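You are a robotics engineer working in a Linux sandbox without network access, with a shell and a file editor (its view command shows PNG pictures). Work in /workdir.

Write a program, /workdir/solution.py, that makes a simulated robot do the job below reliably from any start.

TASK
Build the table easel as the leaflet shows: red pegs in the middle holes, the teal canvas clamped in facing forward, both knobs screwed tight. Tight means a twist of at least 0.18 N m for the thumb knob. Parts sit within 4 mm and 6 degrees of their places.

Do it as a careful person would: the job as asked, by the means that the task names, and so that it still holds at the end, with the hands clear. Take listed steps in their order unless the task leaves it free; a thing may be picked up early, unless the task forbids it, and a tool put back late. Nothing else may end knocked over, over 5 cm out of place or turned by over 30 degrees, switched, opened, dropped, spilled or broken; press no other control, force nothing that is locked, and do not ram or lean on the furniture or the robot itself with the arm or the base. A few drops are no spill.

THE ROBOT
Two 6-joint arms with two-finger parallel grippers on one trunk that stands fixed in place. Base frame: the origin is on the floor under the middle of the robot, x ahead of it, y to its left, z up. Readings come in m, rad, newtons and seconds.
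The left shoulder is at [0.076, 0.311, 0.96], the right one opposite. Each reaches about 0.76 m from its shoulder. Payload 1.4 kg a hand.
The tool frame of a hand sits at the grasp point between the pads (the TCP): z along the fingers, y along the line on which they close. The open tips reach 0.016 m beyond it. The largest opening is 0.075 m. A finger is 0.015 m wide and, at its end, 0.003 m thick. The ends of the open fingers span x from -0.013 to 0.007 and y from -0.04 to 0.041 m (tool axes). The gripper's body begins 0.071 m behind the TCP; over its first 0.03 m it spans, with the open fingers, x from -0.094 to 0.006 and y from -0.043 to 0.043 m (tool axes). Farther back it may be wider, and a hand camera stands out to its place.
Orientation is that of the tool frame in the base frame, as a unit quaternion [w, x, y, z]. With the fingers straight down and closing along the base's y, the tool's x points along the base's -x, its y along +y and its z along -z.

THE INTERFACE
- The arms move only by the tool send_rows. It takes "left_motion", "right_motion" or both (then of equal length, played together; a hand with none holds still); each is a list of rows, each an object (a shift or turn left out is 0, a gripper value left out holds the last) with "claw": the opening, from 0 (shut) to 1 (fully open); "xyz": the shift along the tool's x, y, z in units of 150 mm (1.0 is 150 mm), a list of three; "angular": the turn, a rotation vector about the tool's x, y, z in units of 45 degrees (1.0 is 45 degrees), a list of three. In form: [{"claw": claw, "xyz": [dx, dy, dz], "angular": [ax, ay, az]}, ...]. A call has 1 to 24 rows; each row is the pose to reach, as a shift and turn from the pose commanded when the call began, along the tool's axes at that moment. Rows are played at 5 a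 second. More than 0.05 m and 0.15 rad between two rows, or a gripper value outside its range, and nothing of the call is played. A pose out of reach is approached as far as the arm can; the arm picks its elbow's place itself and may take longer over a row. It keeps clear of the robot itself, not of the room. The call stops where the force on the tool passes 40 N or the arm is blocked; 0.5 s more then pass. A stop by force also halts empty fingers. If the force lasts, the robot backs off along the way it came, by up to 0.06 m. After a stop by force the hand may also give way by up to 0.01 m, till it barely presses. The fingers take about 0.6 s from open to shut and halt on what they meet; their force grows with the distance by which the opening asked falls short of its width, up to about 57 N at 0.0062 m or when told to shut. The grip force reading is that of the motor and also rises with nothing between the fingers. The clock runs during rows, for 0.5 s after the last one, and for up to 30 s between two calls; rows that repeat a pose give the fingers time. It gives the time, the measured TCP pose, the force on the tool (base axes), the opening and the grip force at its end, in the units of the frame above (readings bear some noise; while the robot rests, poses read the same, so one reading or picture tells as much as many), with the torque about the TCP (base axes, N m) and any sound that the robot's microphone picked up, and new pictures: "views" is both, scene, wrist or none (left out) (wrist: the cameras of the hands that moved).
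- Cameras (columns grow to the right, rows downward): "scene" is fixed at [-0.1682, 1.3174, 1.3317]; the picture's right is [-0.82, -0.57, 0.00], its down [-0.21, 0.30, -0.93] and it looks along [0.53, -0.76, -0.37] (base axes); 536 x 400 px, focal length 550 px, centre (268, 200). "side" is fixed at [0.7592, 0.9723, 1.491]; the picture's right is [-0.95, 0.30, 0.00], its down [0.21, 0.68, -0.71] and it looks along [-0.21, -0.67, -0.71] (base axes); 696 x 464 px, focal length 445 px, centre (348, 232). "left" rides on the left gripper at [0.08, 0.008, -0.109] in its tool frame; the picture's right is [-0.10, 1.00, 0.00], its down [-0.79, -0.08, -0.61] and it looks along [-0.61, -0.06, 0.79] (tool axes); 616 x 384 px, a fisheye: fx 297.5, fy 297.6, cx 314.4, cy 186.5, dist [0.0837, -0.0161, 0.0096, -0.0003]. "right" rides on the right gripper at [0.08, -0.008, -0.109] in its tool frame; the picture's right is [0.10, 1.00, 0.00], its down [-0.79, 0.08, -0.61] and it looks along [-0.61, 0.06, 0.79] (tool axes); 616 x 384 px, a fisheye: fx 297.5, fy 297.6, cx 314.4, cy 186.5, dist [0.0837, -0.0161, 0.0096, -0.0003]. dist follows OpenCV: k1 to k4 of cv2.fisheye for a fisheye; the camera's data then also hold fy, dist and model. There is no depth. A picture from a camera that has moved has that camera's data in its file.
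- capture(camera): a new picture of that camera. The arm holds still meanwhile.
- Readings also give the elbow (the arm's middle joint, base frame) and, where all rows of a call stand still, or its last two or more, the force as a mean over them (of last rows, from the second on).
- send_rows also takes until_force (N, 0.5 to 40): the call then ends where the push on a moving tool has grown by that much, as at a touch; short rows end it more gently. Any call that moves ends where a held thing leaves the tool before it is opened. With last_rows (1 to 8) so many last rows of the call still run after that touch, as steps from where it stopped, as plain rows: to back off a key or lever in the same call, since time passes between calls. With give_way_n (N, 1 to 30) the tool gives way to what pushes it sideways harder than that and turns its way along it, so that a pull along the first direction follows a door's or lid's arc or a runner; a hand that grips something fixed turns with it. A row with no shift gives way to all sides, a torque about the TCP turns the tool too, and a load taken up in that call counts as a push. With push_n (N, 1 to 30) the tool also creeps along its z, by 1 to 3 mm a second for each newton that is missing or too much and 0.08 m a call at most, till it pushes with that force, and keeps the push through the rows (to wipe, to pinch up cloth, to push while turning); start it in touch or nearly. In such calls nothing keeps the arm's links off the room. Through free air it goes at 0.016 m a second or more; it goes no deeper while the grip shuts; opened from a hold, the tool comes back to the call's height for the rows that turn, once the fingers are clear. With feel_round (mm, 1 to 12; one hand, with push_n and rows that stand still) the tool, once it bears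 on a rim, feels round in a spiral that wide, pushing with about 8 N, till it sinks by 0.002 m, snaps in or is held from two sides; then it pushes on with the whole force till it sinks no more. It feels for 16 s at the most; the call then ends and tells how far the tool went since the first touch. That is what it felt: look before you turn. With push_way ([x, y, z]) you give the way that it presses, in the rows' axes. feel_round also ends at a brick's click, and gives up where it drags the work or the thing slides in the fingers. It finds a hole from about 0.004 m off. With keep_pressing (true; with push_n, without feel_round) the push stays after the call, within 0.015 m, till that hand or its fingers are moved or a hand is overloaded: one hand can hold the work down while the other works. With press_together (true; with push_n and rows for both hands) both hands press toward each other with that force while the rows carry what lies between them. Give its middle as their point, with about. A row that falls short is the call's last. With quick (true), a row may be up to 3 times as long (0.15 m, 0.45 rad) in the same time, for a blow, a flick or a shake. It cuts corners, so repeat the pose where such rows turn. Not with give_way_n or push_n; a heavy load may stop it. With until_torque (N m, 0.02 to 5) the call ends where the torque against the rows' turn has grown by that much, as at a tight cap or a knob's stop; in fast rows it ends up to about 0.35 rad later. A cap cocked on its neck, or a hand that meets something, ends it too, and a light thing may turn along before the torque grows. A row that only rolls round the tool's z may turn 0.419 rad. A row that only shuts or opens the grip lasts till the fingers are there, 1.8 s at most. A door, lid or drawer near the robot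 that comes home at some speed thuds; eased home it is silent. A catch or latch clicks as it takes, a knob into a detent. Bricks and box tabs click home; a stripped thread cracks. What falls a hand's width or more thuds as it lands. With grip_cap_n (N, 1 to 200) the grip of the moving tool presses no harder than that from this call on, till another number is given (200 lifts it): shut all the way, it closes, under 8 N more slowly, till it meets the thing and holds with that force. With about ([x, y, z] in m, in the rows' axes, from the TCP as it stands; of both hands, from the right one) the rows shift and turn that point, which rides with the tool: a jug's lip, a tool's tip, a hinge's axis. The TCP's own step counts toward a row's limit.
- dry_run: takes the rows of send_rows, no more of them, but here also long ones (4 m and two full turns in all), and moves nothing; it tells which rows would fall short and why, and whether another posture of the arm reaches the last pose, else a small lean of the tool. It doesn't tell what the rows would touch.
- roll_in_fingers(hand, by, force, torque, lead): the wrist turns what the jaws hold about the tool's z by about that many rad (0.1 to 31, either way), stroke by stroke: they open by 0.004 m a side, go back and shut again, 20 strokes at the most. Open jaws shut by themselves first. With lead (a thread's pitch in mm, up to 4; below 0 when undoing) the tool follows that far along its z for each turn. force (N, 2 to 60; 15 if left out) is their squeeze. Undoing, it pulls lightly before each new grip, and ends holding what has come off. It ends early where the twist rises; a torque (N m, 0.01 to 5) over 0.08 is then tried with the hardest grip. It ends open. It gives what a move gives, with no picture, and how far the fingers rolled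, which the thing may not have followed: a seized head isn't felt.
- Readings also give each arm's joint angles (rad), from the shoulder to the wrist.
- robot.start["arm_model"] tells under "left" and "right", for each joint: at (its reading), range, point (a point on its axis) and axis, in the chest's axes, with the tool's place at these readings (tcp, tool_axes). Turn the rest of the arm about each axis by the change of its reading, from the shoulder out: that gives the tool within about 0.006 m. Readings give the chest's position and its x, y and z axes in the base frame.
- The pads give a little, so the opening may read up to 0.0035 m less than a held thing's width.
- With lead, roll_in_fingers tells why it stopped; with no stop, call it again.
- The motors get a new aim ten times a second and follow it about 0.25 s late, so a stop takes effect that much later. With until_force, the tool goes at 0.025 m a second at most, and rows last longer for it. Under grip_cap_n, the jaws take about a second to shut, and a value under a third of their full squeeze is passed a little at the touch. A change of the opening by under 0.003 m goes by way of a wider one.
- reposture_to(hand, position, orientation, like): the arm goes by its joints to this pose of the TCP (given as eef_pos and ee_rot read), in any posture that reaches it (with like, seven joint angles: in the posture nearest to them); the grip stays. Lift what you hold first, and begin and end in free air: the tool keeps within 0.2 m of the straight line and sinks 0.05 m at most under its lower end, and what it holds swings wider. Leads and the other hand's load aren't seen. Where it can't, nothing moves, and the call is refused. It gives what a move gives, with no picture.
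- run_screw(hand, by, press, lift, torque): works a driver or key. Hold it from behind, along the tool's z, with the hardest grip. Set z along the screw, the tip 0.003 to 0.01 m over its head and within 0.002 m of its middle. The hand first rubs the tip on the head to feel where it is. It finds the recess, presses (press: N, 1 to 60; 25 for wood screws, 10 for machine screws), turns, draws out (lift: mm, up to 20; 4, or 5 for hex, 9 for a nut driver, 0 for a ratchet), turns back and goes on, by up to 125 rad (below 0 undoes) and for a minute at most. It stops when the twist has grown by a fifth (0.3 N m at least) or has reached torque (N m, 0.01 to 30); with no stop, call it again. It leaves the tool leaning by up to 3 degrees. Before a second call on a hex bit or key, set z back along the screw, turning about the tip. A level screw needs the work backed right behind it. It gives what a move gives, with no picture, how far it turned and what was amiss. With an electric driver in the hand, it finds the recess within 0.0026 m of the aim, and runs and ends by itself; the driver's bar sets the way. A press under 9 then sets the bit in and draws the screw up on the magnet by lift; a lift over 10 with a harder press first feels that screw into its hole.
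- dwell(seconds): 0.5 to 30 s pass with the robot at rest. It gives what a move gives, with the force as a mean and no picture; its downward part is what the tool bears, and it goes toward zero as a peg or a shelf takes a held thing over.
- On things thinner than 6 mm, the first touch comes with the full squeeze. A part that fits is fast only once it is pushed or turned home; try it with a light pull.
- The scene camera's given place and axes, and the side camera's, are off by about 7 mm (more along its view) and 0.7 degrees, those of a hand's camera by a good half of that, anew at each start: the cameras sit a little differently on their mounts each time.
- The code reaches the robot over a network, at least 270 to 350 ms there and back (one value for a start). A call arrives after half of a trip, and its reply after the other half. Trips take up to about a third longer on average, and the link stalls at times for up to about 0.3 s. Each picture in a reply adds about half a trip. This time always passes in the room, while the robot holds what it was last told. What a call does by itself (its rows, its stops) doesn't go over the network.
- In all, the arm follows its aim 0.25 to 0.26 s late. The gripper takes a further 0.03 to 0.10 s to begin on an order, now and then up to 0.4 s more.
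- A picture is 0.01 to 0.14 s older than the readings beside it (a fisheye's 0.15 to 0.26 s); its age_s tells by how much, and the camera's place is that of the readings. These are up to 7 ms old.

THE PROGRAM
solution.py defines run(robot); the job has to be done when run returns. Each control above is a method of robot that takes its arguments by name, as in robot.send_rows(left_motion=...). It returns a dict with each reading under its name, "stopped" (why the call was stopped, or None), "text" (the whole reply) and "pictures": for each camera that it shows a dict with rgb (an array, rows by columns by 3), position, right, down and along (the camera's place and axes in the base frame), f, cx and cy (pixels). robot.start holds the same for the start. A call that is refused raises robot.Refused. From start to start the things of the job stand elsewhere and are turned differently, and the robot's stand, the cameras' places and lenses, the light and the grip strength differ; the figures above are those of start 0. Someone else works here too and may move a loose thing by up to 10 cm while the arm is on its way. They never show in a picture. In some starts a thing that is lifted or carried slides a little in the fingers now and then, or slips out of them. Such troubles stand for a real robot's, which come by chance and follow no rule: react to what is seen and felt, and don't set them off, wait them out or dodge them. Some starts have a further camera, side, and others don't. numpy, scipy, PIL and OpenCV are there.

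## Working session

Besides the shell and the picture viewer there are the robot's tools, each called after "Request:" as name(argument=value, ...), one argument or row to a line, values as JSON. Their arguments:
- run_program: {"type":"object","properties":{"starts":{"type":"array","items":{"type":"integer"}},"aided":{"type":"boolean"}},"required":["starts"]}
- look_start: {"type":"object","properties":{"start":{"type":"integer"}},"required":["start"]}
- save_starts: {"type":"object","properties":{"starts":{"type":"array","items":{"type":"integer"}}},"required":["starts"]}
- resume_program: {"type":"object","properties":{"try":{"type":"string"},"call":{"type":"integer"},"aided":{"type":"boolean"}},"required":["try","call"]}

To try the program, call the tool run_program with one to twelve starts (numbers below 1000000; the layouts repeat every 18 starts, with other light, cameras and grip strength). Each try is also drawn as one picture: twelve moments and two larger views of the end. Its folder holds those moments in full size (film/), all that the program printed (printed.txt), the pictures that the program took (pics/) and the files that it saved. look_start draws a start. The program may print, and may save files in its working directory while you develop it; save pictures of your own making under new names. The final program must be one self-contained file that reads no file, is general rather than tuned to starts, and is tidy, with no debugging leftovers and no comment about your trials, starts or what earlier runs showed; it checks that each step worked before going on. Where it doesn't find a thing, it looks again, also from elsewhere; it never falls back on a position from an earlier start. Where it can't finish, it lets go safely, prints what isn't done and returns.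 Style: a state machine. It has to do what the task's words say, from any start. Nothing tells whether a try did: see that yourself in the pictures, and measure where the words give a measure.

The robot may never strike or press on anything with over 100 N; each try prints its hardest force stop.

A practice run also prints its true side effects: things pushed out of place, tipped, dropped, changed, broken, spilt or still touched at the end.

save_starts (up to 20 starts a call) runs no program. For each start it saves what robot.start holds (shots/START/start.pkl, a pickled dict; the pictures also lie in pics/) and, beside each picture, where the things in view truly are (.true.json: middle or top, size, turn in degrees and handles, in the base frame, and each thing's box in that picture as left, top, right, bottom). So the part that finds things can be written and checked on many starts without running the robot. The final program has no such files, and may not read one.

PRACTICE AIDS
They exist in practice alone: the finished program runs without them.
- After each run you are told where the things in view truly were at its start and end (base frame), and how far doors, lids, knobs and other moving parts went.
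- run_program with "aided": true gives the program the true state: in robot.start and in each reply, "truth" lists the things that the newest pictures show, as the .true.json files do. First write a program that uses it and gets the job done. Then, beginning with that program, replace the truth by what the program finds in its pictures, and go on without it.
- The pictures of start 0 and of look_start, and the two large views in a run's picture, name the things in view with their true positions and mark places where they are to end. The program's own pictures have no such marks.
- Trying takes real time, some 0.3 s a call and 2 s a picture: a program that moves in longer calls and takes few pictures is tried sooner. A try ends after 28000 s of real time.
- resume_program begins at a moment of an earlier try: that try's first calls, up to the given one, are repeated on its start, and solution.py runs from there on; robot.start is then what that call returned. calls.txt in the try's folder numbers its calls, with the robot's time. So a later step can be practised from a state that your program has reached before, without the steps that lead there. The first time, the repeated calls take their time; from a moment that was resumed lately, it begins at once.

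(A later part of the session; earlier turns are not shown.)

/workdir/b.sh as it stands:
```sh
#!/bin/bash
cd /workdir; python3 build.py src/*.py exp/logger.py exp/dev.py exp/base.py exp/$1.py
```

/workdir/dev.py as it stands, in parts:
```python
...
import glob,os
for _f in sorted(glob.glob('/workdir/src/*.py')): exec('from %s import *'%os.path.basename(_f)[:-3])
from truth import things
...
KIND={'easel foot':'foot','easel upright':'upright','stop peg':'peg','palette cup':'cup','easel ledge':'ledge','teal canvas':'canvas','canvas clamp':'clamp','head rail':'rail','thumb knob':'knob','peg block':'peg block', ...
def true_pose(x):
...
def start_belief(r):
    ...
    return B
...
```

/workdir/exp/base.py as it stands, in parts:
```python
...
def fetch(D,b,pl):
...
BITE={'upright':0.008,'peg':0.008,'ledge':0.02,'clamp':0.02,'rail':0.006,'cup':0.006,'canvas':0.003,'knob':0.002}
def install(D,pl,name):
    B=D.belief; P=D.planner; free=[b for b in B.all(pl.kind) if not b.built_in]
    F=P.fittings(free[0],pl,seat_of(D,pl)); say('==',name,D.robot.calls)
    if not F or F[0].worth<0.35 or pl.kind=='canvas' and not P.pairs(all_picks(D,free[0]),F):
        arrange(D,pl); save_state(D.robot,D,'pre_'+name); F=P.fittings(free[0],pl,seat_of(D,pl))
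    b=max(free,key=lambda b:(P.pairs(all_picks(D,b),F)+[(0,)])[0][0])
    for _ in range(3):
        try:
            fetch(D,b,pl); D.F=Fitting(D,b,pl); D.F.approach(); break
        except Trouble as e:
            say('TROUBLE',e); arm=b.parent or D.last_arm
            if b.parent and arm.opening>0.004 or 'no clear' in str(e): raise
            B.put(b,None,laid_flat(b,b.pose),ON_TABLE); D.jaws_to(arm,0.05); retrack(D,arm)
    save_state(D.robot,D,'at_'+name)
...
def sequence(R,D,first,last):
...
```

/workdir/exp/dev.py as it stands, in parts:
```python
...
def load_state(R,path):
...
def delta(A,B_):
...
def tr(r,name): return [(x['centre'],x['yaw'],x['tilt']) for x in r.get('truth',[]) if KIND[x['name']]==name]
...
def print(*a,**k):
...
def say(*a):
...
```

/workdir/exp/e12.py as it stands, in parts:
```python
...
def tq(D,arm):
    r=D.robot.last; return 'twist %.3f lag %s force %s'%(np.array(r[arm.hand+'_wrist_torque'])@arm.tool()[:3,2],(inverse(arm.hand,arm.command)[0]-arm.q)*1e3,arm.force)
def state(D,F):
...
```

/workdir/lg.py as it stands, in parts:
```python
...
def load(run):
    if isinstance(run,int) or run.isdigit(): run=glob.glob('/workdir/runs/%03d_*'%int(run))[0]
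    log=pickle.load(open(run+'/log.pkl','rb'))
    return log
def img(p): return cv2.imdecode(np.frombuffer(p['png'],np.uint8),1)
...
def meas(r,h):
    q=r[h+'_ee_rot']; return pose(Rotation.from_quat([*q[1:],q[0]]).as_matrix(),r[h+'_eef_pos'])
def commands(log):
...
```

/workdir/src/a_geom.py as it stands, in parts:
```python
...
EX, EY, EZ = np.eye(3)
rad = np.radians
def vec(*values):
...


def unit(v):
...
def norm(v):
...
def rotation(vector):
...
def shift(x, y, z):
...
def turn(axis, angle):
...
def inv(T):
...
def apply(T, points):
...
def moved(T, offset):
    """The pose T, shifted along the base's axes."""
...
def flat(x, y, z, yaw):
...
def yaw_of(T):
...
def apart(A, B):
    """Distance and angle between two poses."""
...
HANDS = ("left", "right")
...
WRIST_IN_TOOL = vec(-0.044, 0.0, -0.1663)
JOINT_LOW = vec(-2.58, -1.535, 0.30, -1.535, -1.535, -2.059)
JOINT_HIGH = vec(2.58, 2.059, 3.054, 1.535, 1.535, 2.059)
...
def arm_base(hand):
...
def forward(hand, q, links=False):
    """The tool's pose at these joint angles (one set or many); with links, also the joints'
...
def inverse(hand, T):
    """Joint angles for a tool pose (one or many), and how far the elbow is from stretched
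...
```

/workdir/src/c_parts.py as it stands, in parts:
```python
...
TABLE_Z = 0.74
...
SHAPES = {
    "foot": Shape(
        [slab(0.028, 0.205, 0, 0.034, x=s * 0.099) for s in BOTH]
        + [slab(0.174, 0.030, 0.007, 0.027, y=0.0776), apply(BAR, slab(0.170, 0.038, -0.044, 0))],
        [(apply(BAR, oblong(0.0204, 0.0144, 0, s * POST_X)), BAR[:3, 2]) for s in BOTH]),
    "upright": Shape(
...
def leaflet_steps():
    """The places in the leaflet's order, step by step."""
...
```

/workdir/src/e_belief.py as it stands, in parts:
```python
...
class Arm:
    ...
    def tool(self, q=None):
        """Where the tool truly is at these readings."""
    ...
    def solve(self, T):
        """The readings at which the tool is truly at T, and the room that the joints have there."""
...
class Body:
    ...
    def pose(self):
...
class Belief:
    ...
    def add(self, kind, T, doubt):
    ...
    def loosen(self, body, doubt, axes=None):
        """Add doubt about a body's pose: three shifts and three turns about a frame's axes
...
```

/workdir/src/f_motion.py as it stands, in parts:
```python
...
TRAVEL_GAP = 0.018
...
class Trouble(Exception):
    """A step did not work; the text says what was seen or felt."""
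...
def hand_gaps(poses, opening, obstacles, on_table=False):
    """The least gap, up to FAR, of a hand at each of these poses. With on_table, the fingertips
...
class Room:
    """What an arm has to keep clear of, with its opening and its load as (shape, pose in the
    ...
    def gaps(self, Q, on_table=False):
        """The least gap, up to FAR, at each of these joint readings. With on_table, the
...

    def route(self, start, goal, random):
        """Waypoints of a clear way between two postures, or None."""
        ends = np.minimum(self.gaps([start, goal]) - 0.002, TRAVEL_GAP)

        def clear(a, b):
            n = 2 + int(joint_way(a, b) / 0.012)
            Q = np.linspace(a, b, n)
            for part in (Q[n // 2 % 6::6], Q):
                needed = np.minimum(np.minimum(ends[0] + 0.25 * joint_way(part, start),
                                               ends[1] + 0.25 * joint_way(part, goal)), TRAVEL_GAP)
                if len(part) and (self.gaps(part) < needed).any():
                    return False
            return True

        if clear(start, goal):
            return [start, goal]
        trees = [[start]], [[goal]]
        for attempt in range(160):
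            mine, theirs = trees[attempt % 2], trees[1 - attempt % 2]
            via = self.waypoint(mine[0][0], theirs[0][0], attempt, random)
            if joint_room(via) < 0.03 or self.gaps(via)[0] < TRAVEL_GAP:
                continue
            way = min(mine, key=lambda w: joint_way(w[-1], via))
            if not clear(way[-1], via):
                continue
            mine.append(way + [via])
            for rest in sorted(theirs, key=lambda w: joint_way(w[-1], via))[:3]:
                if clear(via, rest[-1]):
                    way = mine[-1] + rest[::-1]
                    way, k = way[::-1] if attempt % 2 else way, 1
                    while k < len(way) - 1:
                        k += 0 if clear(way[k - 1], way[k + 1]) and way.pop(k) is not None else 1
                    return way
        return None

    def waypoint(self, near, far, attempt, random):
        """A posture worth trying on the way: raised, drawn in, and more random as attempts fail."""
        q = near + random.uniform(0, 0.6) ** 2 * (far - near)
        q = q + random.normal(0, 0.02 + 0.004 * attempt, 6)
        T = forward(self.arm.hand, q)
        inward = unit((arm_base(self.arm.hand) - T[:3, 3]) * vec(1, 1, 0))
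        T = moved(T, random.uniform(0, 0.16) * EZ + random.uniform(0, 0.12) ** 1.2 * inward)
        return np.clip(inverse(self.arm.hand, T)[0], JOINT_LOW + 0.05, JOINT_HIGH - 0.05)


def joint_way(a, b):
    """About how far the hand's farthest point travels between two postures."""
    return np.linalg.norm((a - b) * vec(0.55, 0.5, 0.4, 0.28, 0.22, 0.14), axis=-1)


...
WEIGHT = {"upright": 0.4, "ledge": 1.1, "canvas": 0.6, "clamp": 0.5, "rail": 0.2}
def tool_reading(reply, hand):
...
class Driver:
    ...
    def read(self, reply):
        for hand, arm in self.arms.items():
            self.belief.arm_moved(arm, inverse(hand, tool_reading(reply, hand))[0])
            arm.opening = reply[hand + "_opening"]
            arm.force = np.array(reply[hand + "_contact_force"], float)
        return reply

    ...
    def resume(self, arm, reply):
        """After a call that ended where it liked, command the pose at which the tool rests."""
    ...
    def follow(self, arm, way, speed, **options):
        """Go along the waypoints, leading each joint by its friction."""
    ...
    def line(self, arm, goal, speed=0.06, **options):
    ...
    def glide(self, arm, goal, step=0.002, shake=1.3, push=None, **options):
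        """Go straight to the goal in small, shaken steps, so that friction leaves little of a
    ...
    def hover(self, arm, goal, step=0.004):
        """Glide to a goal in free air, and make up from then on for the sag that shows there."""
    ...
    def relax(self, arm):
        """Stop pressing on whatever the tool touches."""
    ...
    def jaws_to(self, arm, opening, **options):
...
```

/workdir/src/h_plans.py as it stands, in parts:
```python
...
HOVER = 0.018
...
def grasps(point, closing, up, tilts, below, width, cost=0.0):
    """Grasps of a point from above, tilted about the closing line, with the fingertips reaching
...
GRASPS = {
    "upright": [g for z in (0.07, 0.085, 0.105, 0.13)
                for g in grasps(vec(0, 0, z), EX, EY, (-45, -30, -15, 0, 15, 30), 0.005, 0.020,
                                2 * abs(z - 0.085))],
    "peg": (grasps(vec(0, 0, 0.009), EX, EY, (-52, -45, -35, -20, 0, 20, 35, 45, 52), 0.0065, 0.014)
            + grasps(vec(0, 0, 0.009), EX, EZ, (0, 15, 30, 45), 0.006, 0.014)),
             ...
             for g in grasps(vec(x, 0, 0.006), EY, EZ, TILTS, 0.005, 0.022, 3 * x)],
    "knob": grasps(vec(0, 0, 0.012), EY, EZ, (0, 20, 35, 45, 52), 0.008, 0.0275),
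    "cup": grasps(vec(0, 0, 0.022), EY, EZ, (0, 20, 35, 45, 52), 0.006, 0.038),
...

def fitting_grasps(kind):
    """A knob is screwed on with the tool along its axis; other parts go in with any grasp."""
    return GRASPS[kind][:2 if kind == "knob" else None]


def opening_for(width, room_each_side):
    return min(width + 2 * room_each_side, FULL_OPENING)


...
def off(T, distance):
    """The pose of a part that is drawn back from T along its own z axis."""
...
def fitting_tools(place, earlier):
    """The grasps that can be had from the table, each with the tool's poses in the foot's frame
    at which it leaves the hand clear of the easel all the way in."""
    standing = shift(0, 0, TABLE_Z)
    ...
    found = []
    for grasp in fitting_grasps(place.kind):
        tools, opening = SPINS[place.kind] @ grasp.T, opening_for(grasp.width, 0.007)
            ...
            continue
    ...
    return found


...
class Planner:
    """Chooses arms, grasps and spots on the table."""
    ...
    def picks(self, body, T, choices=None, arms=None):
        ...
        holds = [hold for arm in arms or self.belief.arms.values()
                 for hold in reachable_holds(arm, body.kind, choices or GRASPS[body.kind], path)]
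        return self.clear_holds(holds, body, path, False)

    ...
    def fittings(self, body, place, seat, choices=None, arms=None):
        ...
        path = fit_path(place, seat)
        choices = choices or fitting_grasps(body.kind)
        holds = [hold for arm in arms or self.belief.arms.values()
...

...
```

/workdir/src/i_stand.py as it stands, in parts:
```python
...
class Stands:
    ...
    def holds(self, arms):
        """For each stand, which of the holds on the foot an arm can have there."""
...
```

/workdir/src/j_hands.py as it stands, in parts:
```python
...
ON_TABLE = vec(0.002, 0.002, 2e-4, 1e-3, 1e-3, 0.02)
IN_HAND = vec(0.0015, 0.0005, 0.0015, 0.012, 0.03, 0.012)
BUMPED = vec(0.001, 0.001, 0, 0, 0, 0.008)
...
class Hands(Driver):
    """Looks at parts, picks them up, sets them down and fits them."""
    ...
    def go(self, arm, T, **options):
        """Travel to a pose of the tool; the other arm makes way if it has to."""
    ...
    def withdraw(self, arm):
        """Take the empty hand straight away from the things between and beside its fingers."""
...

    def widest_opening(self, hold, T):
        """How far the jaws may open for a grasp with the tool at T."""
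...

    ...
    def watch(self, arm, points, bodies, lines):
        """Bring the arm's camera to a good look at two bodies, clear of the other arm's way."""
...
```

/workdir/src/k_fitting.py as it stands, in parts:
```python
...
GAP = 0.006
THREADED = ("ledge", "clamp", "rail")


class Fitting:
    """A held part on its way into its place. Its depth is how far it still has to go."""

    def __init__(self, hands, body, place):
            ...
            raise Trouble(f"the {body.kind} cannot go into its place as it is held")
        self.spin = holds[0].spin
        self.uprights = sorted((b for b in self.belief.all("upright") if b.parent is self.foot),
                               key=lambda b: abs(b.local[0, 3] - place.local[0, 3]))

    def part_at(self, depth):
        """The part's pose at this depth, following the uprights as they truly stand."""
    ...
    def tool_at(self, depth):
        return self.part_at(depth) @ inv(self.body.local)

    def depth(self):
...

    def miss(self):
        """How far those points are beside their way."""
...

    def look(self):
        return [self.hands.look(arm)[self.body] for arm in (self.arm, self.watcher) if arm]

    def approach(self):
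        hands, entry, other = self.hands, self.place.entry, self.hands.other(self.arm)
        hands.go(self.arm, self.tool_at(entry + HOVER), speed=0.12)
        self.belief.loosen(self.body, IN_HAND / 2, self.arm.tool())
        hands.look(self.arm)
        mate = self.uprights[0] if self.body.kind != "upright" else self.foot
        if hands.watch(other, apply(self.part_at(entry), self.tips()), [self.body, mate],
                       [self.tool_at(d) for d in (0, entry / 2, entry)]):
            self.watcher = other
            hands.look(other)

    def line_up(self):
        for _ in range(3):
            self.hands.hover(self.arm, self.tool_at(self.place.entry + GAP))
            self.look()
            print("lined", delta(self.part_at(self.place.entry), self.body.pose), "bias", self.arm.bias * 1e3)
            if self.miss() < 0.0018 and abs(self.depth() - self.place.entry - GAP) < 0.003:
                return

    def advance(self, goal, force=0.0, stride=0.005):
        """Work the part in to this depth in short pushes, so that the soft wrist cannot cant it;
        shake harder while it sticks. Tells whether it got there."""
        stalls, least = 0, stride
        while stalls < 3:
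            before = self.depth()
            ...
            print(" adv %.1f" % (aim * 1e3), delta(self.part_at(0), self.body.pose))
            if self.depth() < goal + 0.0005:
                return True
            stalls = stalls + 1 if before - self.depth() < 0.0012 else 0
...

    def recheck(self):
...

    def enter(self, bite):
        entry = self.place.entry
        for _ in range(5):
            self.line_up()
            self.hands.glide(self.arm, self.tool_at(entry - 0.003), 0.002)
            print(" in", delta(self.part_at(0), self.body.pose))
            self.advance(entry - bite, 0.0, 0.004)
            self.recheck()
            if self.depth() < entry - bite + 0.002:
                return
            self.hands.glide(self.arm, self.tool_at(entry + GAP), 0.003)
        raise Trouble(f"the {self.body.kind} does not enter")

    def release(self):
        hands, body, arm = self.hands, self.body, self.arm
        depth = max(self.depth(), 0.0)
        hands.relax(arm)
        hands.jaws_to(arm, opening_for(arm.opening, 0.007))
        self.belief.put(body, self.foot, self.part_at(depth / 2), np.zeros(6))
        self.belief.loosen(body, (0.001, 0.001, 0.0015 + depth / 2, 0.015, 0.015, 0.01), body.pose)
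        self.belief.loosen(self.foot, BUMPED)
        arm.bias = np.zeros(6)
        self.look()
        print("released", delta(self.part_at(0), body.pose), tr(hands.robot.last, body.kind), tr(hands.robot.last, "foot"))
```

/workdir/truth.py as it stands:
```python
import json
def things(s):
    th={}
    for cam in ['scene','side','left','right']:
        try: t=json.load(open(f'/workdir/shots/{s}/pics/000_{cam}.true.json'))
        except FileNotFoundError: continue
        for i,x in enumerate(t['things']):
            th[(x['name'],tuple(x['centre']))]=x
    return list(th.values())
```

```bash
cd /workdir; python3 - <<'E'
s=open('src/k_fitting.py').read()
s=s.replace('''THREADED = ("ledge", "clamp", "rail")
''','''THREADED = ("ledge", "clamp", "rail")
# Where to try next, beside the aim, when a part comes down on a rim.
PECKS = [vec(0, 0, 0)] * 2 + [r * vec(np.cos(a), np.sin(a), 0) for r, first in ((0.002, 0), (0.0035, 30))
                              for a in rad(first + vec(0, 180, 60, 240, 120, 300))]
''')
s=s.replace("        self.spin = holds[0].spin\n","        self.spin, self.beside, self.entered = holds[0].spin, np.zeros(3), False\n")
s=s.replace("        return self.part_at(depth) @ inv(self.body.local)\n","        return moved(self.part_at(depth), self.axes() @ self.beside) @ inv(self.body.local)\n\n    def axes(self):\n        return (self.foot.pose @ self.place.local)[:3, :3]\n")
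old=s[s.index("    def miss(self):"):s.index("    def look(self):")]
new='''    def misses(self):
        """How far those points are beside their way, along the place's axes."""
        tips = self.tips()
        return (apply(self.body.pose, tips) - apply(self.part_at(self.depth()), tips)) @ self.axes() * vec(1, 1, 0)

    def yield_to_place(self, share):
        """Once the part is in, the easel guides it better than the pictures do."""
        if self.entered:
            self.beside += share * (np.clip(self.misses().mean(0), -0.004, 0.004) - self.beside)

'''
s=s.replace(old,new)
old=s[s.index("    def approach(self):"):s.index("    def advance(")]
new='''    def approach(self):
        self.hands.go(self.arm, self.tool_at(self.place.entry + HOVER), speed=0.12)
        self.belief.loosen(self.body, IN_HAND / 2, self.arm.tool())
        self.hands.look(self.arm)
        self.get_watched()

    def get_watched(self):
        entry, other = self.place.entry, self.hands.other(self.arm)
        mate = self.uprights[0] if self.body.kind != "upright" else self.foot
        if self.hands.watch(other, apply(self.part_at(entry), self.tips()), [self.body, mate],
                            [self.tool_at(d) for d in (0, entry / 2, entry)]):
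            self.watcher = other
            self.hands.look(other)

    def line_up(self):
        for _ in range(3):
            self.hands.hover(self.arm, self.tool_at(self.place.entry + GAP))
            self.look()
            print("lined", delta(self.part_at(self.place.entry), self.body.pose), "bias", self.arm.bias * 1e3)
            miss = np.linalg.norm(self.misses() - self.beside, axis=1).max()
            if miss < 0.0018 and abs(self.depth() - self.place.entry - GAP) < 0.003:
                return

'''
s=s.replace(old,new)
s=s.replace("def advance(self, goal, force=0.0, stride=0.005):","def advance(self, goal, force=0.0, stride=0.005, patience=3):").replace("while stalls < 3:","while stalls < patience:")
s=s.replace("""            if self.depth() < goal + 0.0005:
""","""            self.yield_to_place(0.5)
            if self.depth() < goal + 0.0005:
""")
s=s.replace("""        self.look()
        print("seen",""","""        self.look()
        self.yield_to_place(1.0)
        print("seen",""")
old=s[s.index("    def enter(self, bite):"):s.index("    def release(")]
new='''    def enter(self, bite):
        entry = self.place.entry
        for count, beside in enumerate(PECKS):
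            self.beside = beside.copy()
            if count % 4 == 1:
                self.get_watched()
            self.line_up()
            self.hands.glide(self.arm, self.tool_at(entry - 0.003), 0.002)
            print(" in", count, delta(self.part_at(0), self.body.pose))
            self.advance(entry - bite, 0.0, 0.004, 2)
            if self.depth() < entry - bite + 0.002:
                self.recheck()
            if self.depth() < entry - bite + 0.002:
                self.entered = True
                self.yield_to_place(1.0)
                say("  entered", self.body.kind, count, self.beside[:2] * 1e3)
                return
            self.hands.glide(self.arm, self.tool_at(entry + GAP), 0.003)
            self.belief.loosen(self.foot, BUMPED)
            self.belief.loosen(self.body, IN_HAND * 0.7, self.arm.tool())
        raise Trouble(f"the {self.body.kind} does not enter")

'''
s=s.replace(old,new)
open('src/k_fitting.py','w').write(s)
s=open('lg.py').read()
s=s.replace("""    log=pickle.load(open(run+'/log.pkl','rb'))
    return log""","""    if '/' not in run: run='/workdir/runs/'+run
    f=open(run+'/log.pkl','rb'); log=[]
    while True:
        try: x=pickle.load(f)
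        except Exception: break
        log+=x if isinstance(x,list) else [x]
    return log""")
open('lg.py','w').write(s)
E
cat > exp/logger.py <<'E'
import pickle, time as _time
class Logged:
    def __init__(self, robot):
        self._r=robot; self.calls=0; self.start=robot.start; self.Refused=robot.Refused; self.f=open('log.pkl','wb'); self.put(('start',{},self._slim(robot.start))); self.texts=[]
    def put(self,x): pickle.dump(x,self.f); self.f.flush()
    def _slim(self, r):
        if not isinstance(r,dict): return r
        d=dict(r)
        d['pictures']={k:{**{a:b for a,b in v.items() if a!='rgb'},'png':cv2.imencode('.png',np.ascontiguousarray(v['rgb'][:,:,::-1]))[1].tobytes()} for k,v in (r.get('pictures') or {}).items()}
        return d
    def __getattr__(self, name):
        f=getattr(self._r,name)
        def g(**kw):
            self.calls+=1
            try: r=f(**kw)
            except self.Refused as e:
                self.put((name,kw,'REFUSED '+str(e))); print('REFUSED',name,e); raise
            self.put((name,kw,self._slim(r))); self.last=r; self.texts=self.texts[-3:]+[r.get('text')]
            return r
        return g
    def note(self, what, data): self.put(('note',{'what':what},data))
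    def dump(self): self.f.close()
E
cat > exp/e13.py <<'E'
def rolls(arm,K,G):
    A=rad(np.arange(0,720,4)); Q,sp=arm.solve(np.array([K@turn(EZ,-a)@G for a in A])); lab,n=ndimage.label(sp>0.07)
    k=np.flatnonzero(lab==1+np.argmax(np.bincount(lab)[1:])); return A[k[0]],A[k[-1]]
def tq(D,arm):
    r=D.robot.last; return 'twist %.3f lag %s force %s'%(np.array(r[arm.hand+'_wrist_torque'])@arm.tool()[:3,2],(inverse(arm.hand,arm.command)[0]-arm.q)*1e3,arm.force)
def state(D,F):
    F.belief.loosen(F.foot,BUMPED*2); F.look(); r=D.robot.last
    print('  depth %.1f'%(F.depth()*1e3),F.misses()[0]*1e3,[x for x in tr(r,'knob') if x[0][2]>0.9],tr(r,'foot'),tr(r,'rail'))
def arc(arm,K,G,a,b): return arm.solve(np.array([K@turn(EZ,-x)@G for x in np.linspace(a,b,3+int(abs(b-a)/0.15))]))[0]
def knob(D,pl,name,own):
    install(D,pl,name); F=D.F; arm=F.arm; B=D.belief; b=F.body; G=inv(b.local); G0=GRASPS['knob'][0].T
    axis=lambda d: F.part_at(d)@inv(F.spin)
    print('opening',arm.opening)
    a0,a1=rolls(arm,axis(pl.entry+HOVER),G); say('span',np.degrees([a0,a1]))
    if own:
        now=-yaw_of(F.spin); now=now+2*np.pi*round(((a0+a1)/2-now)/2/np.pi)
        F.spin=turn(EZ,-a0); D.follow(arm,arc(arm,axis(pl.entry+HOVER),G,now,a0),0.15); F.look()
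    F.line_up(); D.glide(arm,F.tool_at(pl.entry-0.003),0.002); print(' in',delta(F.part_at(0),b.pose))
    F.advance(0.002,0.5,0.003,2); F.recheck(); state(D,F)
    def release():
        d=F.depth(); D.relax(arm); D.jaws_to(arm,0.042)
        if b.parent is arm: B.put(b,F.foot,F.part_at(d),np.zeros(6)); B.loosen(b,(0.001,0.001,0.002,0.02,0.02,0),b.pose)
        B.loosen(b,(0,0,0.001,0,0,0),b.pose); state(D,F)
    if own:
        for k in range(14):
            K=axis(F.depth()-0.0015); stop=False
            try: D.follow(arm,arc(arm,K,G,a0,a1),0.12,until_torque=0.25); print('stroke',k,np.degrees(a1-a0),tq(D,arm))
            except Trouble as e: say('STOP',k,e); print(D.robot.texts[-2]); stop=True
            release()
            if stop: break
            G=G0; K=axis(F.depth()); a0,a1=rolls(arm,K,G); now=-yaw_of(inv(K)@arm.tool()@inv(G)); now=now+2*np.pi*round(((a0+a1)/2-now)/2/np.pi)
            D.follow(arm,arc(arm,K,G,now,a0),0.2); D.look(arm); D.glide(arm,axis(F.depth())@turn(EZ,-a0)@G); D.jaws_to(arm,0.0); print('  opening',arm.opening)
    else:
        for k in range(7):
            r=D.robot.roll_in_fingers(hand=arm.hand,by=6.28,torque=0.25,lead=1.5); print(r['text']); D.read(r); D.resume(arm,r)
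            release()
            if k>0 and F.depth()<0.001: break
            K=axis(F.depth()); a0,a1=rolls(arm,K,G0); T=K@turn(EZ,-(a0+a1)/2)@G0; print('  off',delta(T,arm.tool())); D.glide(arm,T)
    b.built_in=True; pl.body=b; D.withdraw(arm); save_state(D.robot,D,name)
def main(R):
    D=calibrate(R); S=D.steps; D.steps=[S[0],S[5],S[6]]; places=sum(D.steps,[]); save_state(R,D,'cal')
    sequence(R,D,0,3)
    own=int(R.start['left_eef_pos'][0]*1e4)%2==0
    knob(D,places[3],'knob3',own)
    knob(D,places[4],'knob4',not own)
E
sed -i "s/say('==',name,D.robot.calls)/print('==',name,D.robot.calls)/" exp/base.py
./b.sh e13
cat > mock.py <<'E'
# a kinematic stand-in for the robot: catches crashes of the code, shows planning failures
from dev import *
import time as _time
class Mock:
    class Refused(Exception): pass
    def __init__(s,start):
        s.start=start; s.calls=0; s.T={h:tool_reading(start,h) for h in HANDS}; s.open={h:0.0749 for h in HANDS}; s.t=0; s.last={}; s.texts=['','']; s.width=lambda h:0.02
    def reply(s):
        r={'stopped':None,'text':'','time_s':s.t,'truth':[]}
        for h in HANDS:
            q=Rotation.from_matrix(s.T[h][:3,:3]).as_quat(); r.update({h+'_eef_pos':s.T[h][:3,3],h+'_ee_rot':[q[3],*q[:3]],h+'_opening':s.open[h],h+'_contact_force':[0,0,0],h+'_wrist_torque':[0,0,0]})
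        s.last=r; s.calls+=1; return r
    def send_rows(s,**kw):
        h=[k for k in kw if 'motion' in k][0][:-7]; rows=kw[h+'_motion']; last=np.eye(4); assert 0<len(rows)<=24
        for row in rows:
            T=pose(rotation(np.array(row['angular'])*np.pi/4),np.array(row['xyz'])*0.15); d,a=apart(last,T); assert d<0.05 and a<0.15,(d,a); last=T
        s.T[h]=s.T[h]@last; s.t+=0.2*len(rows)+0.9
        if 'claw' in row: s.open[h]=row['claw']*0.0749 if row['claw']>0 else s.width(h)
        return s.reply()
    def reposture_to(s,hand,position,orientation): return s.reply()
    def roll_in_fingers(s,**k): return s.reply()
    def capture(s,camera): s.t+=0.4; return s.reply()
    def note(s,*a): pass
E
cat > t.py <<'E'
from mock import *
import time as _time
exec(open('exp/base.py').read()); exec(open('exp/e13.py').read())
import pickle
st=pickle.load(open('shots/5/start.pkl','rb')); R=Mock(st); D=Hands(R); B=D.belief; D.planner=Planner(B)
class R_: pass
B.table=load_state(R_(),'014_start5/ck_cal').belief.table
for x in things(5): B.add(KIND[x['name']],true_pose(x),ON_TABLE)
import collections
Hands.look=lambda s,arm,needed=None: collections.defaultdict(lambda:None)
g=Hands.grip
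def grip(s,b,h): R.width=lambda _:h.grasp.width; g(s,b,h)
Hands.grip=grip
save_state=lambda *a:None
calibrate=lambda R:D
D.steps=leaflet_steps(); main(R); print(R.t,R.calls)
E
export OMP_NUM_THREADS=1 OPENBLAS_NUM_THREADS=1; time python3 t.py | grep -v "adv\|slid" | cut -c1-150 | awk 'NR<25 || !/depth|opening|stroke/' | tail -70
```

```text
built 2253 lines
== upright0 0
fetch upright 19 16 (np.float64(1.3229671130104046), 'left', 17)Traceback (most recent call last):
  File "/workdir/t.py", line 16, in <module>
    D.steps=leaflet_steps(); main(R); print(R.t,R.calls)
                             ~~~~^^^
  File "<string>", line 42, in main
  File "<string>", line 74, in sequence
  File "<string>", line 61, in install
  File "<string>", line 43, in fetch
  File "/workdir/src/j_hands.py", line 92, in pick
    self.grip(body, hold)
    ~~~~~~~~~^^^^^^^^^^^^
  File "/workdir/t.py", line 12, in grip
    def grip(s,b,h): R.width=lambda _:h.grasp.width; g(s,b,h)
                                                     ~^^^^^^^
  File "/workdir/src/j_hands.py", line 84, in grip
    print("  grip miss", delta(body.pose @ hold.T, arm.tool()), "opening", arm.opening)
                         ^^^^^
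NameError: name 'delta' is not defined

real	0m3.355s
user	0m2.725s
sys	0m0.267s
```

```bash
cd /workdir; python3 - <<'E'
s=open('dev.py').read()
s=s.replace("for _f in sorted(glob.glob('/workdir/src/*.py')): exec('from %s import *'%os.path.basename(_f)[:-3])","import re\nfor _f in sorted(glob.glob('/workdir/src/*.py')): exec(compile(re.sub(r'^from [a-z]_\\w+ import \\*','',open(_f).read(),flags=re.M),_f,'exec'))")
open('dev.py','w').write(s)
E
sed -i 's/^from dev import \*/exec(open("\/workdir\/dev.py").read())/' mock.py; sed -i 's/^from mock import \*/exec(open("mock.py").read())/' t.py
export OMP_NUM_THREADS=1 OPENBLAS_NUM_THREADS=1; time python3 t.py | grep -v "adv\|slid" | cut -c1-150 | awk 'NR<25 || !/depth|opening|stroke/' | tail -70
```

```text
== upright0 0
fetch upright 19 16 (np.float64(1.3229671130104046), 'left', 17)
  grip miss [  -0.4    0.1   -0.5   -0.0   -0.1   -0.0] opening 0.02
  in hand change [   0.0    0.0    0.0    0.0    0.0    0.0]
lined [  -1.3   -3.2   11.6   -0.9    0.3   -0.0] bias [  -0.0    2.2    3.1    4.3   -0.5    0.0]
lined [  -0.5   -1.3    8.3   -0.4    0.1   -0.0] bias [  -0.0    2.8    3.9    5.4   -0.7   -0.0]
 in 0 [  -0.3   -0.8   36.2   -0.2    0.1   -0.0]
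seen [  -0.3   -0.8   29.2   -0.2    0.1   -0.0] []
  entered upright 0 [   0.3    0.8]
  entered upright 0 [   0.3    0.8]
seen [   3.6    8.6  -11.2    1.6   -0.5   -0.0] []
released [   0.0    0.0    0.0    0.0    0.0    0.0] [] []
== upright1 20
fetch upright 25 15 (np.float64(1.3487567793352038), 'left', 19)
  grip miss [  -0.5    0.2   -0.5   -0.0   -0.1    0.0] opening 0.02
  in hand change [   0.0    0.0    0.0    0.0    0.0    0.0]
lined [  -2.1   -2.1   11.5   -0.8    0.5   -0.1] bias [  -0.0    2.3    3.0    4.4   -0.6    0.0]
lined [  -0.9   -0.9    8.2   -0.3    0.2   -0.0] bias [   0.0    2.9    3.7    5.6   -0.8   -0.0]
 in 0 [  -0.5   -0.6   36.2   -0.2    0.1   -0.0]
seen [  -0.5   -0.6   29.1   -0.2    0.1   -0.0] []
  entered upright 0 [   0.5    0.6]
  entered upright 0 [   0.5    0.6]
seen [   5.4    6.1  -10.7    1.3   -0.9    0.0] []
released [   0.0    0.0    0.0    0.0    0.0    0.0] [] []
== rail2 41
arrange 18 [ 421.0  158.0   82.0] [   9.8    6.8    7.2] [] t 3.5 3.2
 hold left 9 16
  easel at [   1.1   -0.4    0.0    0.0    0.0   -0.1]
 hold left 69 3
  easel at [  -0.2    1.1    0.0    0.0    0.0   -0.3]
fetch rail 67 22 (np.float64(1.2613712602062455), 'right', 20)
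TROUBLE no clear way for the left arm
TROUBLE no clear way for the left armTraceback (most recent call last):
  File "<string>", line 61, in install
  File "<string>", line 43, in fetch
  File "/workdir/src/j_hands.py", line 92, in pick
    self.grip(body, hold)
    ~~~~~~~~~^^^^^^^^^^^^
  File "/workdir/t.py", line 12, in grip
    def grip(s,b,h): R.width=lambda _:h.grasp.width; g(s,b,h)
                                                     ~^^^^^^^
  File "/workdir/src/j_hands.py", line 75, in grip
    self.go(arm, moved(body.pose @ hold.T, LIFT * EZ), opening=self.widest_opening(hold, body.pose @ hold.T))
    ~~~~~~~^^^^^^^^^^^^^^^^^^^^^^^^^^^^^^^^^^^^^^^^^^^^^^^^^^^^^^^^^^^^^^^^^^^^^^^^^^^^^^^^^^^^^^^^^^^^^^^^^^
  File "/workdir/src/j_hands.py", line 46, in go
    self.park(self.other(arm))
    ~~~~~~~~~^^^^^^^^^^^^^^^^^
  File "/workdir/src/j_hands.py", line 39, in park
    self.travel(arm, parked(arm))
    ~~~~~~~~~~~^^^^^^^^^^^^^^^^^^
  File "/workdir/src/f_motion.py", line 264, in travel
    raise Trouble(f"no clear way for the {arm.hand} arm")
Trouble: no clear way for the left arm

During handling of the above exception, another exception occurred:

Traceback (most recent call last):
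  File "/workdir/t.py", line 16, in <module>
    D.steps=leaflet_steps(); main(R); print(R.t,R.calls)
                             ~~~~^^^
  File "<string>", line 42, in main
  File "<string>", line 74, in sequence
  File "<string>", line 63, in install
AttributeError: 'Hands' object has no attribute 'last_arm'

real	0m28.179s
user	0m27.465s
sys	0m0.706s
```

```bash
cd /workdir; python3 - <<'E'
s=open('src/k_fitting.py').read()
s=s.replace("            self.yield_to_place(0.5)\n","")
s=s.replace('''    def yield_to_place(self, share):
        """Once the part is in, the easel guides it better than the pictures do."""
        if self.entered:
            self.beside += share * (np.clip(self.misses().mean(0), -0.004, 0.004) - self.beside)
''','''    def yield_to_place(self):
        """Once the part is in, the easel guides it better than the pictures do."""
        if self.entered:
            self.beside = np.clip(self.misses().mean(0), -0.004, 0.004)
''').replace("yield_to_place(1.0)","yield_to_place()")
open('src/k_fitting.py','w').write(s)
s=open('src/f_motion.py').read()
old=s[s.index("    def route(self"):s.index("    def waypoint(")]
new='''    def route(self, start, goal, random):
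        """Waypoints of a clear way between two postures, or None. Two trees of ways grow from
        the ends; near the ends, the way may be as tight as they are."""
        ends, widening = np.minimum(self.gaps([start, goal]) - 0.002, TRAVEL_GAP), 0.25

        def advance(a, b):
            """How far from a toward b the way is clear."""
            Q = np.linspace(a, b, 2 + int(joint_way(a, b) / 0.010))
            needed = np.minimum(np.minimum(ends[0] + widening * joint_way(Q, start),
                                           ends[1] + widening * joint_way(Q, goal)), TRAVEL_GAP)
            for first in range(1, len(Q), 16):
                tight = np.flatnonzero(self.gaps(Q[first:first + 16]) < needed[first:first + 16])
                if len(tight):
                    return Q[max(first + tight[0] - 2, 0)]
            return b

        if advance(start, goal) is goal:
            return [start, goal]
        trees = [[start]], [[goal]]
        for attempt in range(500):
            mine, theirs = trees[attempt % 2], trees[1 - attempt % 2]
            widening = 0.25 / (1 + attempt / 40)
            way = mine[random.integers(len(mine)) * (random.random() < 0.7)]
            via = advance(way[-1], self.waypoint(way[-1], theirs[0][0], attempt, random))
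            if joint_way(via, way[-1]) < 0.015:
                continue
            mine.append(way + [via])
            for rest in (theirs[0], min(theirs, key=lambda w: joint_way(w[-1], via)))[len(theirs) == 1:]:
                if advance(via, rest[-1]) is rest[-1]:
                    way = mine[-1] + rest[::-1]
                    way, k = way[::-1] if attempt % 2 else way, 1
                    while k < len(way) - 1:
                        if advance(way[k - 1], way[k + 1]) is way[k + 1]:
                            del way[k]
                        else:
                            k += 1
                    return way
        return None

'''
s=s.replace(old,new)
old=s[s.index("    def waypoint("):s.index("def joint_way")]
new='''    def waypoint(self, near, far, attempt, random):
        """A posture worth trying on the way: raised, drawn back, and more random as attempts fail."""
        wild = min(attempt / 60, 1) * random.random()
        q = near + random.uniform(0, 0.6) ** 2 * (far - near) * (random.random() > wild)
        T = forward(self.arm.hand, q + random.normal(0, 0.02 + 0.3 * wild ** 2, 6))
        inward = unit((arm_base(self.arm.hand) - T[:3, 3]) * vec(1, 1, 0))
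        T = moved(T, random.uniform(0, 0.4) ** 2 * EZ + random.uniform(0, 0.33) ** 2 * inward
                  - random.uniform(0, 0.3) ** 2 * T[:3, 2] + random.normal(0, 0.06 * wild, 3))
        return np.clip(inverse(self.arm.hand, T)[0], JOINT_LOW + 0.05, JOINT_HIGH - 0.05)


'''
s=s.replace(old,new)
open('src/f_motion.py','w').write(s)
E
cat >> mock.py <<'E'
DROOP=np.zeros(6); WEIGHT={}
_route=Room.route
def route(s,a,b,r):
    t=_time.process_time(); w=_route(s,a,b,r); t=_time.process_time()-t
    if t>1.0 or w is None: print('   route',w and len(w),'%.1f s'%t,s.gaps([a,b])*1e3)
    return w
Room.route=route
E
export OMP_NUM_THREADS=1 OPENBLAS_NUM_THREADS=1; time python3 t.py | grep -v "adv\|slid\|lined\|seen\|in hand\|entered\|released\| in " | cut -c1-150 | awk 'NR<25 || !/depth|opening|stroke/' | tail -70
```

```text
== upright0 0
fetch upright 19 16 (np.float64(1.3229671130104046), 'left', 17)
  grip miss [  -0.0   -0.0    0.0    0.0    0.0    0.0] opening 0.02
== upright1 18
fetch upright 25 15 (np.float64(1.3487567793352038), 'left', 19)
  grip miss [   0.0   -0.0    0.0    0.0    0.0    0.0] opening 0.02
   route 3 1.2 s [  30.0   18.0]
== rail2 37
arrange 18 [ 421.0  158.0   82.0] [   9.8    6.8    7.2] [] t 3.7 2.9
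 hold left 9 16
   route 5 3.4 s [  21.5    4.0]
  grip miss [  -0.0    0.0    0.0    0.0    0.0   -0.0] opening 0.03
  easel at [   1.1   -0.4    0.0    0.0    0.0   -0.1]
 hold left 69 3
   route 6 2.6 s [   8.8   -2.8]
  grip miss [   0.0   -0.0   -0.0    0.0    0.0   -0.0] opening 0.028
  easel at [  -0.2    0.6    0.0    0.0    0.0   -0.3]
fetch rail 67 22 (np.float64(1.2613639890846273), 'right', 20)
  grip miss [  -0.0   -0.0   -0.0    0.0   -0.0    0.0] opening 0.022
== knob3 91
fetch knob 20 151 (np.float64(0.8607874376604836), 'left', 0)
  grip miss [   0.0   -0.0    0.0    0.0    0.0    0.0] opening 0.0275
opening 0.0275
span [   4.0   52.0]
span [   4.0   52.0]
== knob4 221
fetch knob 32 152 []
 stop 1.147405631270779 [ 339.5 -148.6  740.0]
fetch knob 32 163 (np.float64(0.9474056312708135), 'left', 1)
span [ 120.0  216.0]
span [ 120.0  216.0]

  off [   0.4   -0.3    0.0    0.3    0.1   99.0]

  off [   0.0    0.0   -0.0   -0.0   -0.0   -0.0]

  off [   0.0    0.0   -0.0   -0.0   -0.0   -0.0]

  off [   0.0    0.0   -0.0   -0.0   -0.0   -0.0]

  off [   0.0    0.0   -0.0   -0.0    0.0   -0.0]

  off [   0.0    0.0   -0.0   -0.0   -0.0   -0.0]

  off [   0.0    0.0   -0.0   -0.0   -0.0   -0.0]
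771.3999999999992 286
real	0m40.478s
user	0m39.695s
sys	0m0.753s
```

```bash
cd /workdir; cat > t1.py <<'E'
exec(open("dev.py").read())
B=start_belief(pickle.load(open('shots/5/start.pkl','rb'))); arm=B.arms['left']
places=sum(leaflet_steps(),[]); pl=places[8]
st=shift(0,0,TABLE_Z); easel=[(SHAPES['foot'],st)]+[(SHAPES[p.kind],st@p.local) for p in places[:8]+places[9:10]]
A=rad(np.arange(0,360,6)); S=np.array([turn(EZ,-a) for a in A])
for tilt in (0,10,20,35,50):
    gs=grasps(vec(0,0,0.012),EY,EZ,(tilt,),0.007,0.0275)
    ok=[hand_gaps(st@off(pl.local,0.003)@S@g.T,0.042,easel)>0.003 for g in gs]
    print('tilt',tilt,[o.sum()*6 for o in ok]); print('     '+' '.join('%3d'%y for y in range(0,360,15)))
    for r in np.arange(0.30,0.62,0.06):
        row=[]
        for yaw in range(0,360,15):
            best=0
            for g,o in zip(gs,ok):
                sp=arm.solve(flat(0.06+r,0.3,TABLE_Z,rad(yaw))@off(pl.local,0.004)@S@g.T)[1]; good=np.tile((sp>0.06)&o,2); lab,n=ndimage.label(good)
                if n: best=max(best,np.bincount(lab)[1:].max()*6)
            row.append(best)
        print('%.2f '%r+' '.join('%3d'%n for n in row))
E
export OMP_NUM_THREADS=1 OPENBLAS_NUM_THREADS=1; python3 t1.py
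```

```text
tilt 0 [np.int64(360), np.int64(360)]
       0  15  30  45  60  75  90 105 120 135 150 165 180 195 210 225 240 255 270 285 300 315 330 345
0.30   0   0 246 246 252 246 246 246 246 246  30   0   0   0   0   0   0   0   0   0   0   0   0   0
0.36   0   0 246 246 246 240 240 240 246  42   0   0   0   0   0   0   0   0   0   0   0   0   0   0
0.42   0   0  42 102 240 240 240  72  30   0   0   0   0   0   0   0   0   0   0   0   0   0   0   0
0.48   0   0   0  24  42  42  36   6   0   0   0   0   0   0   0   0   0   0   0   0   0   0   0   0
0.54   0   0   0   0   0   0   0   0   0   0   0   0   0   0   0   0   0   0   0   0   0   0   0   0
0.60   0   0   0   0   0   0   0   0   0   0   0   0   0   0   0   0   0   0   0   0   0   0   0   0
tilt 10 [np.int64(360), np.int64(360)]
       0  15  30  45  60  75  90 105 120 135 150 165 180 195 210 225 240 255 270 285 300 315 330 345
0.30  96 144 180 216 234 234 234 234 234 204 168 114   0   0   0   0   0   0   0   0   0   0   0  18
0.36  90 150 198 234 234 228 234 228 228 180 114   6   0   0   0   0   0   0   0   0   0   0   0   0
0.42   0 108 174 222 234 234 228 228 174  72   6   0   0   0   0   0   0   0   0   0   0   0   0   0
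0.48   0   6  78 156 192 198 174 102  12   0   0   0   0   0   0   0   0   0   0   0   0   0   0   0
0.54   0   0   0  12  18  18  12   0   0   0   0   0   0   0   0   0   0   0   0   0   0   0   0   0
0.60   0   0   0   0   0   0   0   0   0   0   0   0   0   0   0   0   0   0   0   0   0   0   0   0
tilt 20 [np.int64(360), np.int64(360)]
       0  15  30  45  60  75  90 105 120 135 150 165 180 195 210 225 240 255 270 285 300 315 330 345
0.30 132 150 168 186 198 210 210 210 198 180 168 144 126 108  84  60  36  18  18  36  54  78  96 114
0.36 138 156 174 198 210 216 216 204 192 174 150 126  90  54   0   0   0   0   0   0   0  42  78 108
0.42 120 144 168 186 198 204 204 186 168 144 108  60   0   0   0   0   0   0   0   0   0   0   0  78
0.48  78 114 144 168 180 180 174 156 126  84   0   0   0   0   0   0   0   0   0   0   0   0   0   0
0.54   0   0  90 120 132 132 114  60   6   0   0   0   0   0   0   0   0   0   0   0   0   0   0   0
0.60   0   0   0   0   6   6   0   0   0   0   0   0   0   0   0   0   0   0   0   0   0   0   0   0
tilt 35 [np.int64(324), np.int64(360)]
       0  15  30  45  60  75  90 105 120 135 150 165 180 195 210 225 240 255 270 285 300 315 330 345
0.30 132 144 150 156 168 174 174 174 174 168 156 150 144 132 120 120 108 108 108 108 114 114 120 126
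0.36 138 150 162 174 180 180 180 180 174 168 150 144 132 120 108 102  96  96  96 102 108 114 126 132
0.42 144 150 162 174 180 180 180 174 168 156 144 126 114  96  78  66  54  48  54  72  84 102 108 126
0.48 126 144 156 162 168 168 168 162 150 132 114  90  54   0   0   0   0   0   0   0   0  60  90 108
0.54  96 126 138 144 150 150 150 132 114  84  36   0   0   0   0   0   0   0   0   0   0   0   0  72
0.60   0  66  90 108 108 108  96  72  30   0   0   0   0   0   0   0   0   0   0   0   0   0   0   0
tilt 50 [np.int64(282), np.int64(360)]
       0  15  30  45  60  75  90 105 120 135 150 165 180 195 210 225 240 255 270 285 300 315 330 345
0.30 132 132 132 138 144 150 150 150 156 156 150 144 144 138 132 132 132 126 126 126 126 126 132 126
0.36 138 144 150 150 156 156 162 162 162 156 150 150 138 132 132 126 120 120 120 126 126 132 132 132
0.42 144 150 150 162 162 168 168 162 162 156 144 138 132 126 114 114 108 108 114 114 120 126 132 138
0.48 138 144 156 156 162 162 162 156 156 144 138 126 114  96  90  78  72  72  78  96 102 108 120 132
0.54 126 138 144 156 156 156 150 144 138 120 108  90  66  42   0   0   0   0   0  12  54  78 102 114
0.60 102 120 126 132 132 132 126 120 102  90  60  12   0   0   0   0   0   0   0   0   0   0  48  78
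```

```bash
cd /workdir; python3 - <<'E'
s=open('src/h_plans.py').read()
old=s[s.index("def fitting_grasps(kind):"):s.index("def opening_for")]
s=s.replace(old,"")
s=s.replace("for grasp in fitting_grasps(place.kind):","for grasp in GRASPS[place.kind]:").replace("choices or fitting_grasps(body.kind)","choices or GRASPS[body.kind]")
s=s.replace('''"knob": grasps(vec(0, 0, 0.012), EY, EZ, (0, 20, 35, 45, 52), 0.008, 0.0275),''','''"knob": grasps(vec(0, 0, 0.012), EY, EZ, (0, 15, 25, 35, 45, 52), 0.007, 0.0275),''')
open('src/h_plans.py','w').write(s)
E
cat > src/l_screwing.py <<'E'
from k_fitting import *

# ---------------------------------------------------------------- screwing a knob on

ROLLS = rad(np.arange(0, 720, 6))
KNOB_OPENING = 0.042
TWIST = 0.25


class Stroke:
    """A turn of the hand about a knob's axis, clockwise from the first angle to the last."""

    def __init__(self, arm, tool, first, last):
        self.arm, self.tool, self.first, self.last = arm, tool, first, last
        sweep = norm(apply(tool, WRIST_IN_TOOL)[:2])
        self.worth = min(last - first, 3.2) - 6 * sweep

    def poses(self, axis, first, last):
        angles = np.linspace(first, last, 3 + int(abs(last - first) / 0.15))
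        return np.array([axis @ turn(EZ, -a) @ self.tool for a in angles])


def longest_stroke(room, axes, tool):
    """The longest turn that the arm can make with this tool pose on a knob at each of these poses."""
    spins, good = np.array([turn(EZ, -a) for a in ROLLS[:len(ROLLS) // 2]]), True
    for axis in axes:
        Q, spare = room.arm.solve(axis @ spins @ tool)
        good = good & (spare > 0.08)
        if good.any():
            good[good] = room.gaps(Q[good]) > 0.002
    runs, count = ndimage.label(np.tile(good, 2))
    run = ROLLS[runs == 1 + np.argmax(np.bincount(runs)[1:])] if count else np.zeros(1)
    return Stroke(room.arm, tool, run[0], run[-1])
E
cat > exp/e13.py <<'E'
def tq(D,arm):
    r=D.robot.last; return 'twist %.3f lag %s force %s'%(-np.array(r[arm.hand+'_wrist_torque'])@D.F.axes()[:,2],(inverse(arm.hand,arm.command)[0]-arm.q)*1e3,arm.force)
def state(D,F):
    F.belief.loosen(F.foot,BUMPED*2); F.look(); r=D.robot.last
    print('  depth %.1f'%(F.depth()*1e3),F.misses()[0]*1e3,[x for x in tr(r,'knob') if x[0][2]>0.9],tr(r,'foot'),tr(r,'rail'))
def knob(D,pl,name,own):
    install(D,pl,name,False); F=D.F; arm=F.arm; B=D.belief; b=F.body
    axis=lambda d: F.part_at(d)@inv(F.spin)
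    room=lambda: D.room(arm,without=[b],opening=KNOB_OPENING)
    def bare():
        r=room(); r.load=None; return r
    S=longest_stroke(bare(),[axis(pl.entry+HOVER),axis(0.004)],inv(b.local)); print('opening',arm.opening); say('span',np.degrees([S.first,S.last]))
    F.spin=turn(EZ,-S.first); F.approach()
    F.line_up(); D.glide(arm,F.tool_at(pl.entry-0.003),0.002); print(' in',delta(F.part_at(0),b.pose))
    F.advance(0.002,0.5,0.003,2); F.recheck(); state(D,F)
    def release():
        d=F.depth(); D.relax(arm); D.jaws_to(arm,KNOB_OPENING)
        if b.parent is arm: B.put(b,F.foot,F.part_at(d),np.zeros(6)); B.loosen(b,(0.001,0.001,0.002,0.02,0.02,0),b.pose)
        B.loosen(b,(0,0,0.001,0,0,0),b.pose); state(D,F)
    stops=0
    for k in range(18):
        K=axis(F.depth()-0.0015)
        if k>0 and not own and abs(S.tool[2,2])>0.99:
            r=D.robot.roll_in_fingers(hand=arm.hand,by=6.28,torque=0.25,lead=1.5); print(r['text']); D.read(r); D.resume(arm,r); stops+=0.6*(F.depth()<0.001)
        else:
            try: D.follow(arm,arm.solve(S.poses(K,S.first,S.last))[0],0.12,until_torque=TWIST); print('stroke',k,np.degrees(S.last-S.first),np.degrees(np.arccos(-S.tool[2,2])),tq(D,arm))
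            except Trouble as e: say('STOP',k,str(e)[:150]); print(D.robot.texts[-2]); stops+=1
        release()
        if stops>=2: break
        K=axis(F.depth()); opts=[longest_stroke(bare(),[K],g.T) for g in GRASPS['knob']]; old=S
        S=max(opts,key=lambda s:s.worth)
        if not own and opts[0].last-opts[0].first>1.2: S=opts[0]; S.first=(S.first+S.last)/2
        T=K@turn(EZ,-S.first)@S.tool
        if np.allclose(old.tool,S.tool,atol=0.01):
            now=-yaw_of(inv(K)@arm.tool()@inv(S.tool)); now+=2*np.pi*round(((S.first+S.last)/2-now)/2/np.pi); D.follow(arm,arm.solve(S.poses(K,now,S.first))[0],0.2)
        else:
            D.line(arm,moved(arm.tool(),0.035*K[:3,2])); D.go(arm,moved(T,0.035*K[:3,2])); D.look(arm); D.line(arm,moved(axis(F.depth())@turn(EZ,-S.first)@S.tool,0.012*K[:3,2]))
        D.look(arm); D.glide(arm,axis(F.depth())@turn(EZ,-S.first)@S.tool); D.jaws_to(arm,0.0); print('  opening',arm.opening)
    b.built_in=True; pl.body=b; D.withdraw(arm)
def main(R):
    D=calibrate(R); S=D.steps; D.steps=[S[0],S[5],S[6]]; places=sum(D.steps,[]); save_state(R,D,'cal')
    sequence(R,D,0,3)
    knob(D,places[3],'knob3',True)
    knob(D,places[4],'knob4',False)
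E
python3 - <<'E'
s=open('/workdir/exp/base.py').read()
s=s.replace("def install(D,pl,name):","def install(D,pl,name,go=True):").replace("D.F.approach(); break","go and D.F.approach(); break")
s=s.replace("""            fetch(D,b,pl); D.F""","""            D.F=None; fetch(D,b,pl); D.F""")
s=s.replace("    D.steps=leaflet_steps()\n","    D.steps=leaflet_steps(); V.clear()\n")
open('/workdir/exp/base.py','w').write(s)
E
export OMP_NUM_THREADS=1 OPENBLAS_NUM_THREADS=1; time python3 t.py | grep -v "adv\|slid\|lined\|seen\|in hand\|entered\|released\| in \|depth\|opening" | cut -c1-100 | uniq -w 6 | tail -40; ./b.sh e13
```

```text
== upright0 0
fetch upright 19 16 (np.float64(1.3229671130104046), 'left', 17)
== upright1 18
fetch upright 25 15 (np.float64(1.3487567793352038), 'left', 19)
   route 3 1.2 s [  30.0   18.0]
== rail2 37
arrange 6 [ 511.0  158.0  -38.0] [   9.8    9.8    9.8] [] t 6.0 2.2
 hold left 32 6
  easel at [   0.7   -0.3    0.0    0.0    0.0   -0.1]
fetch rail 16 22 (np.float64(1.2496853436118802), 'left', 20)
== knob3 69
fetch knob 26 196 (np.float64(1.3752065223593077), 'left', 9)
span [ 282.0  384.0]
stroke 0 102.00000000000001 45.000000000057284 twist 0.000 lag [   0.0   -0.0    0.0   -0.0   -0.0  
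== knob4 192
fetch knob 10 187 (np.float64(1.3689169509238037), 'left', 9)
span [ 312.0  372.0]
stroke 0 60.000000000000036 45.00000000005728 twist 0.000 lag [  -0.0   -0.0    0.0   -0.0    0.0   
798.4999999999961 315
built 2284 lines
real	0m32.840s
user	0m32.033s
sys	0m0.812s
```

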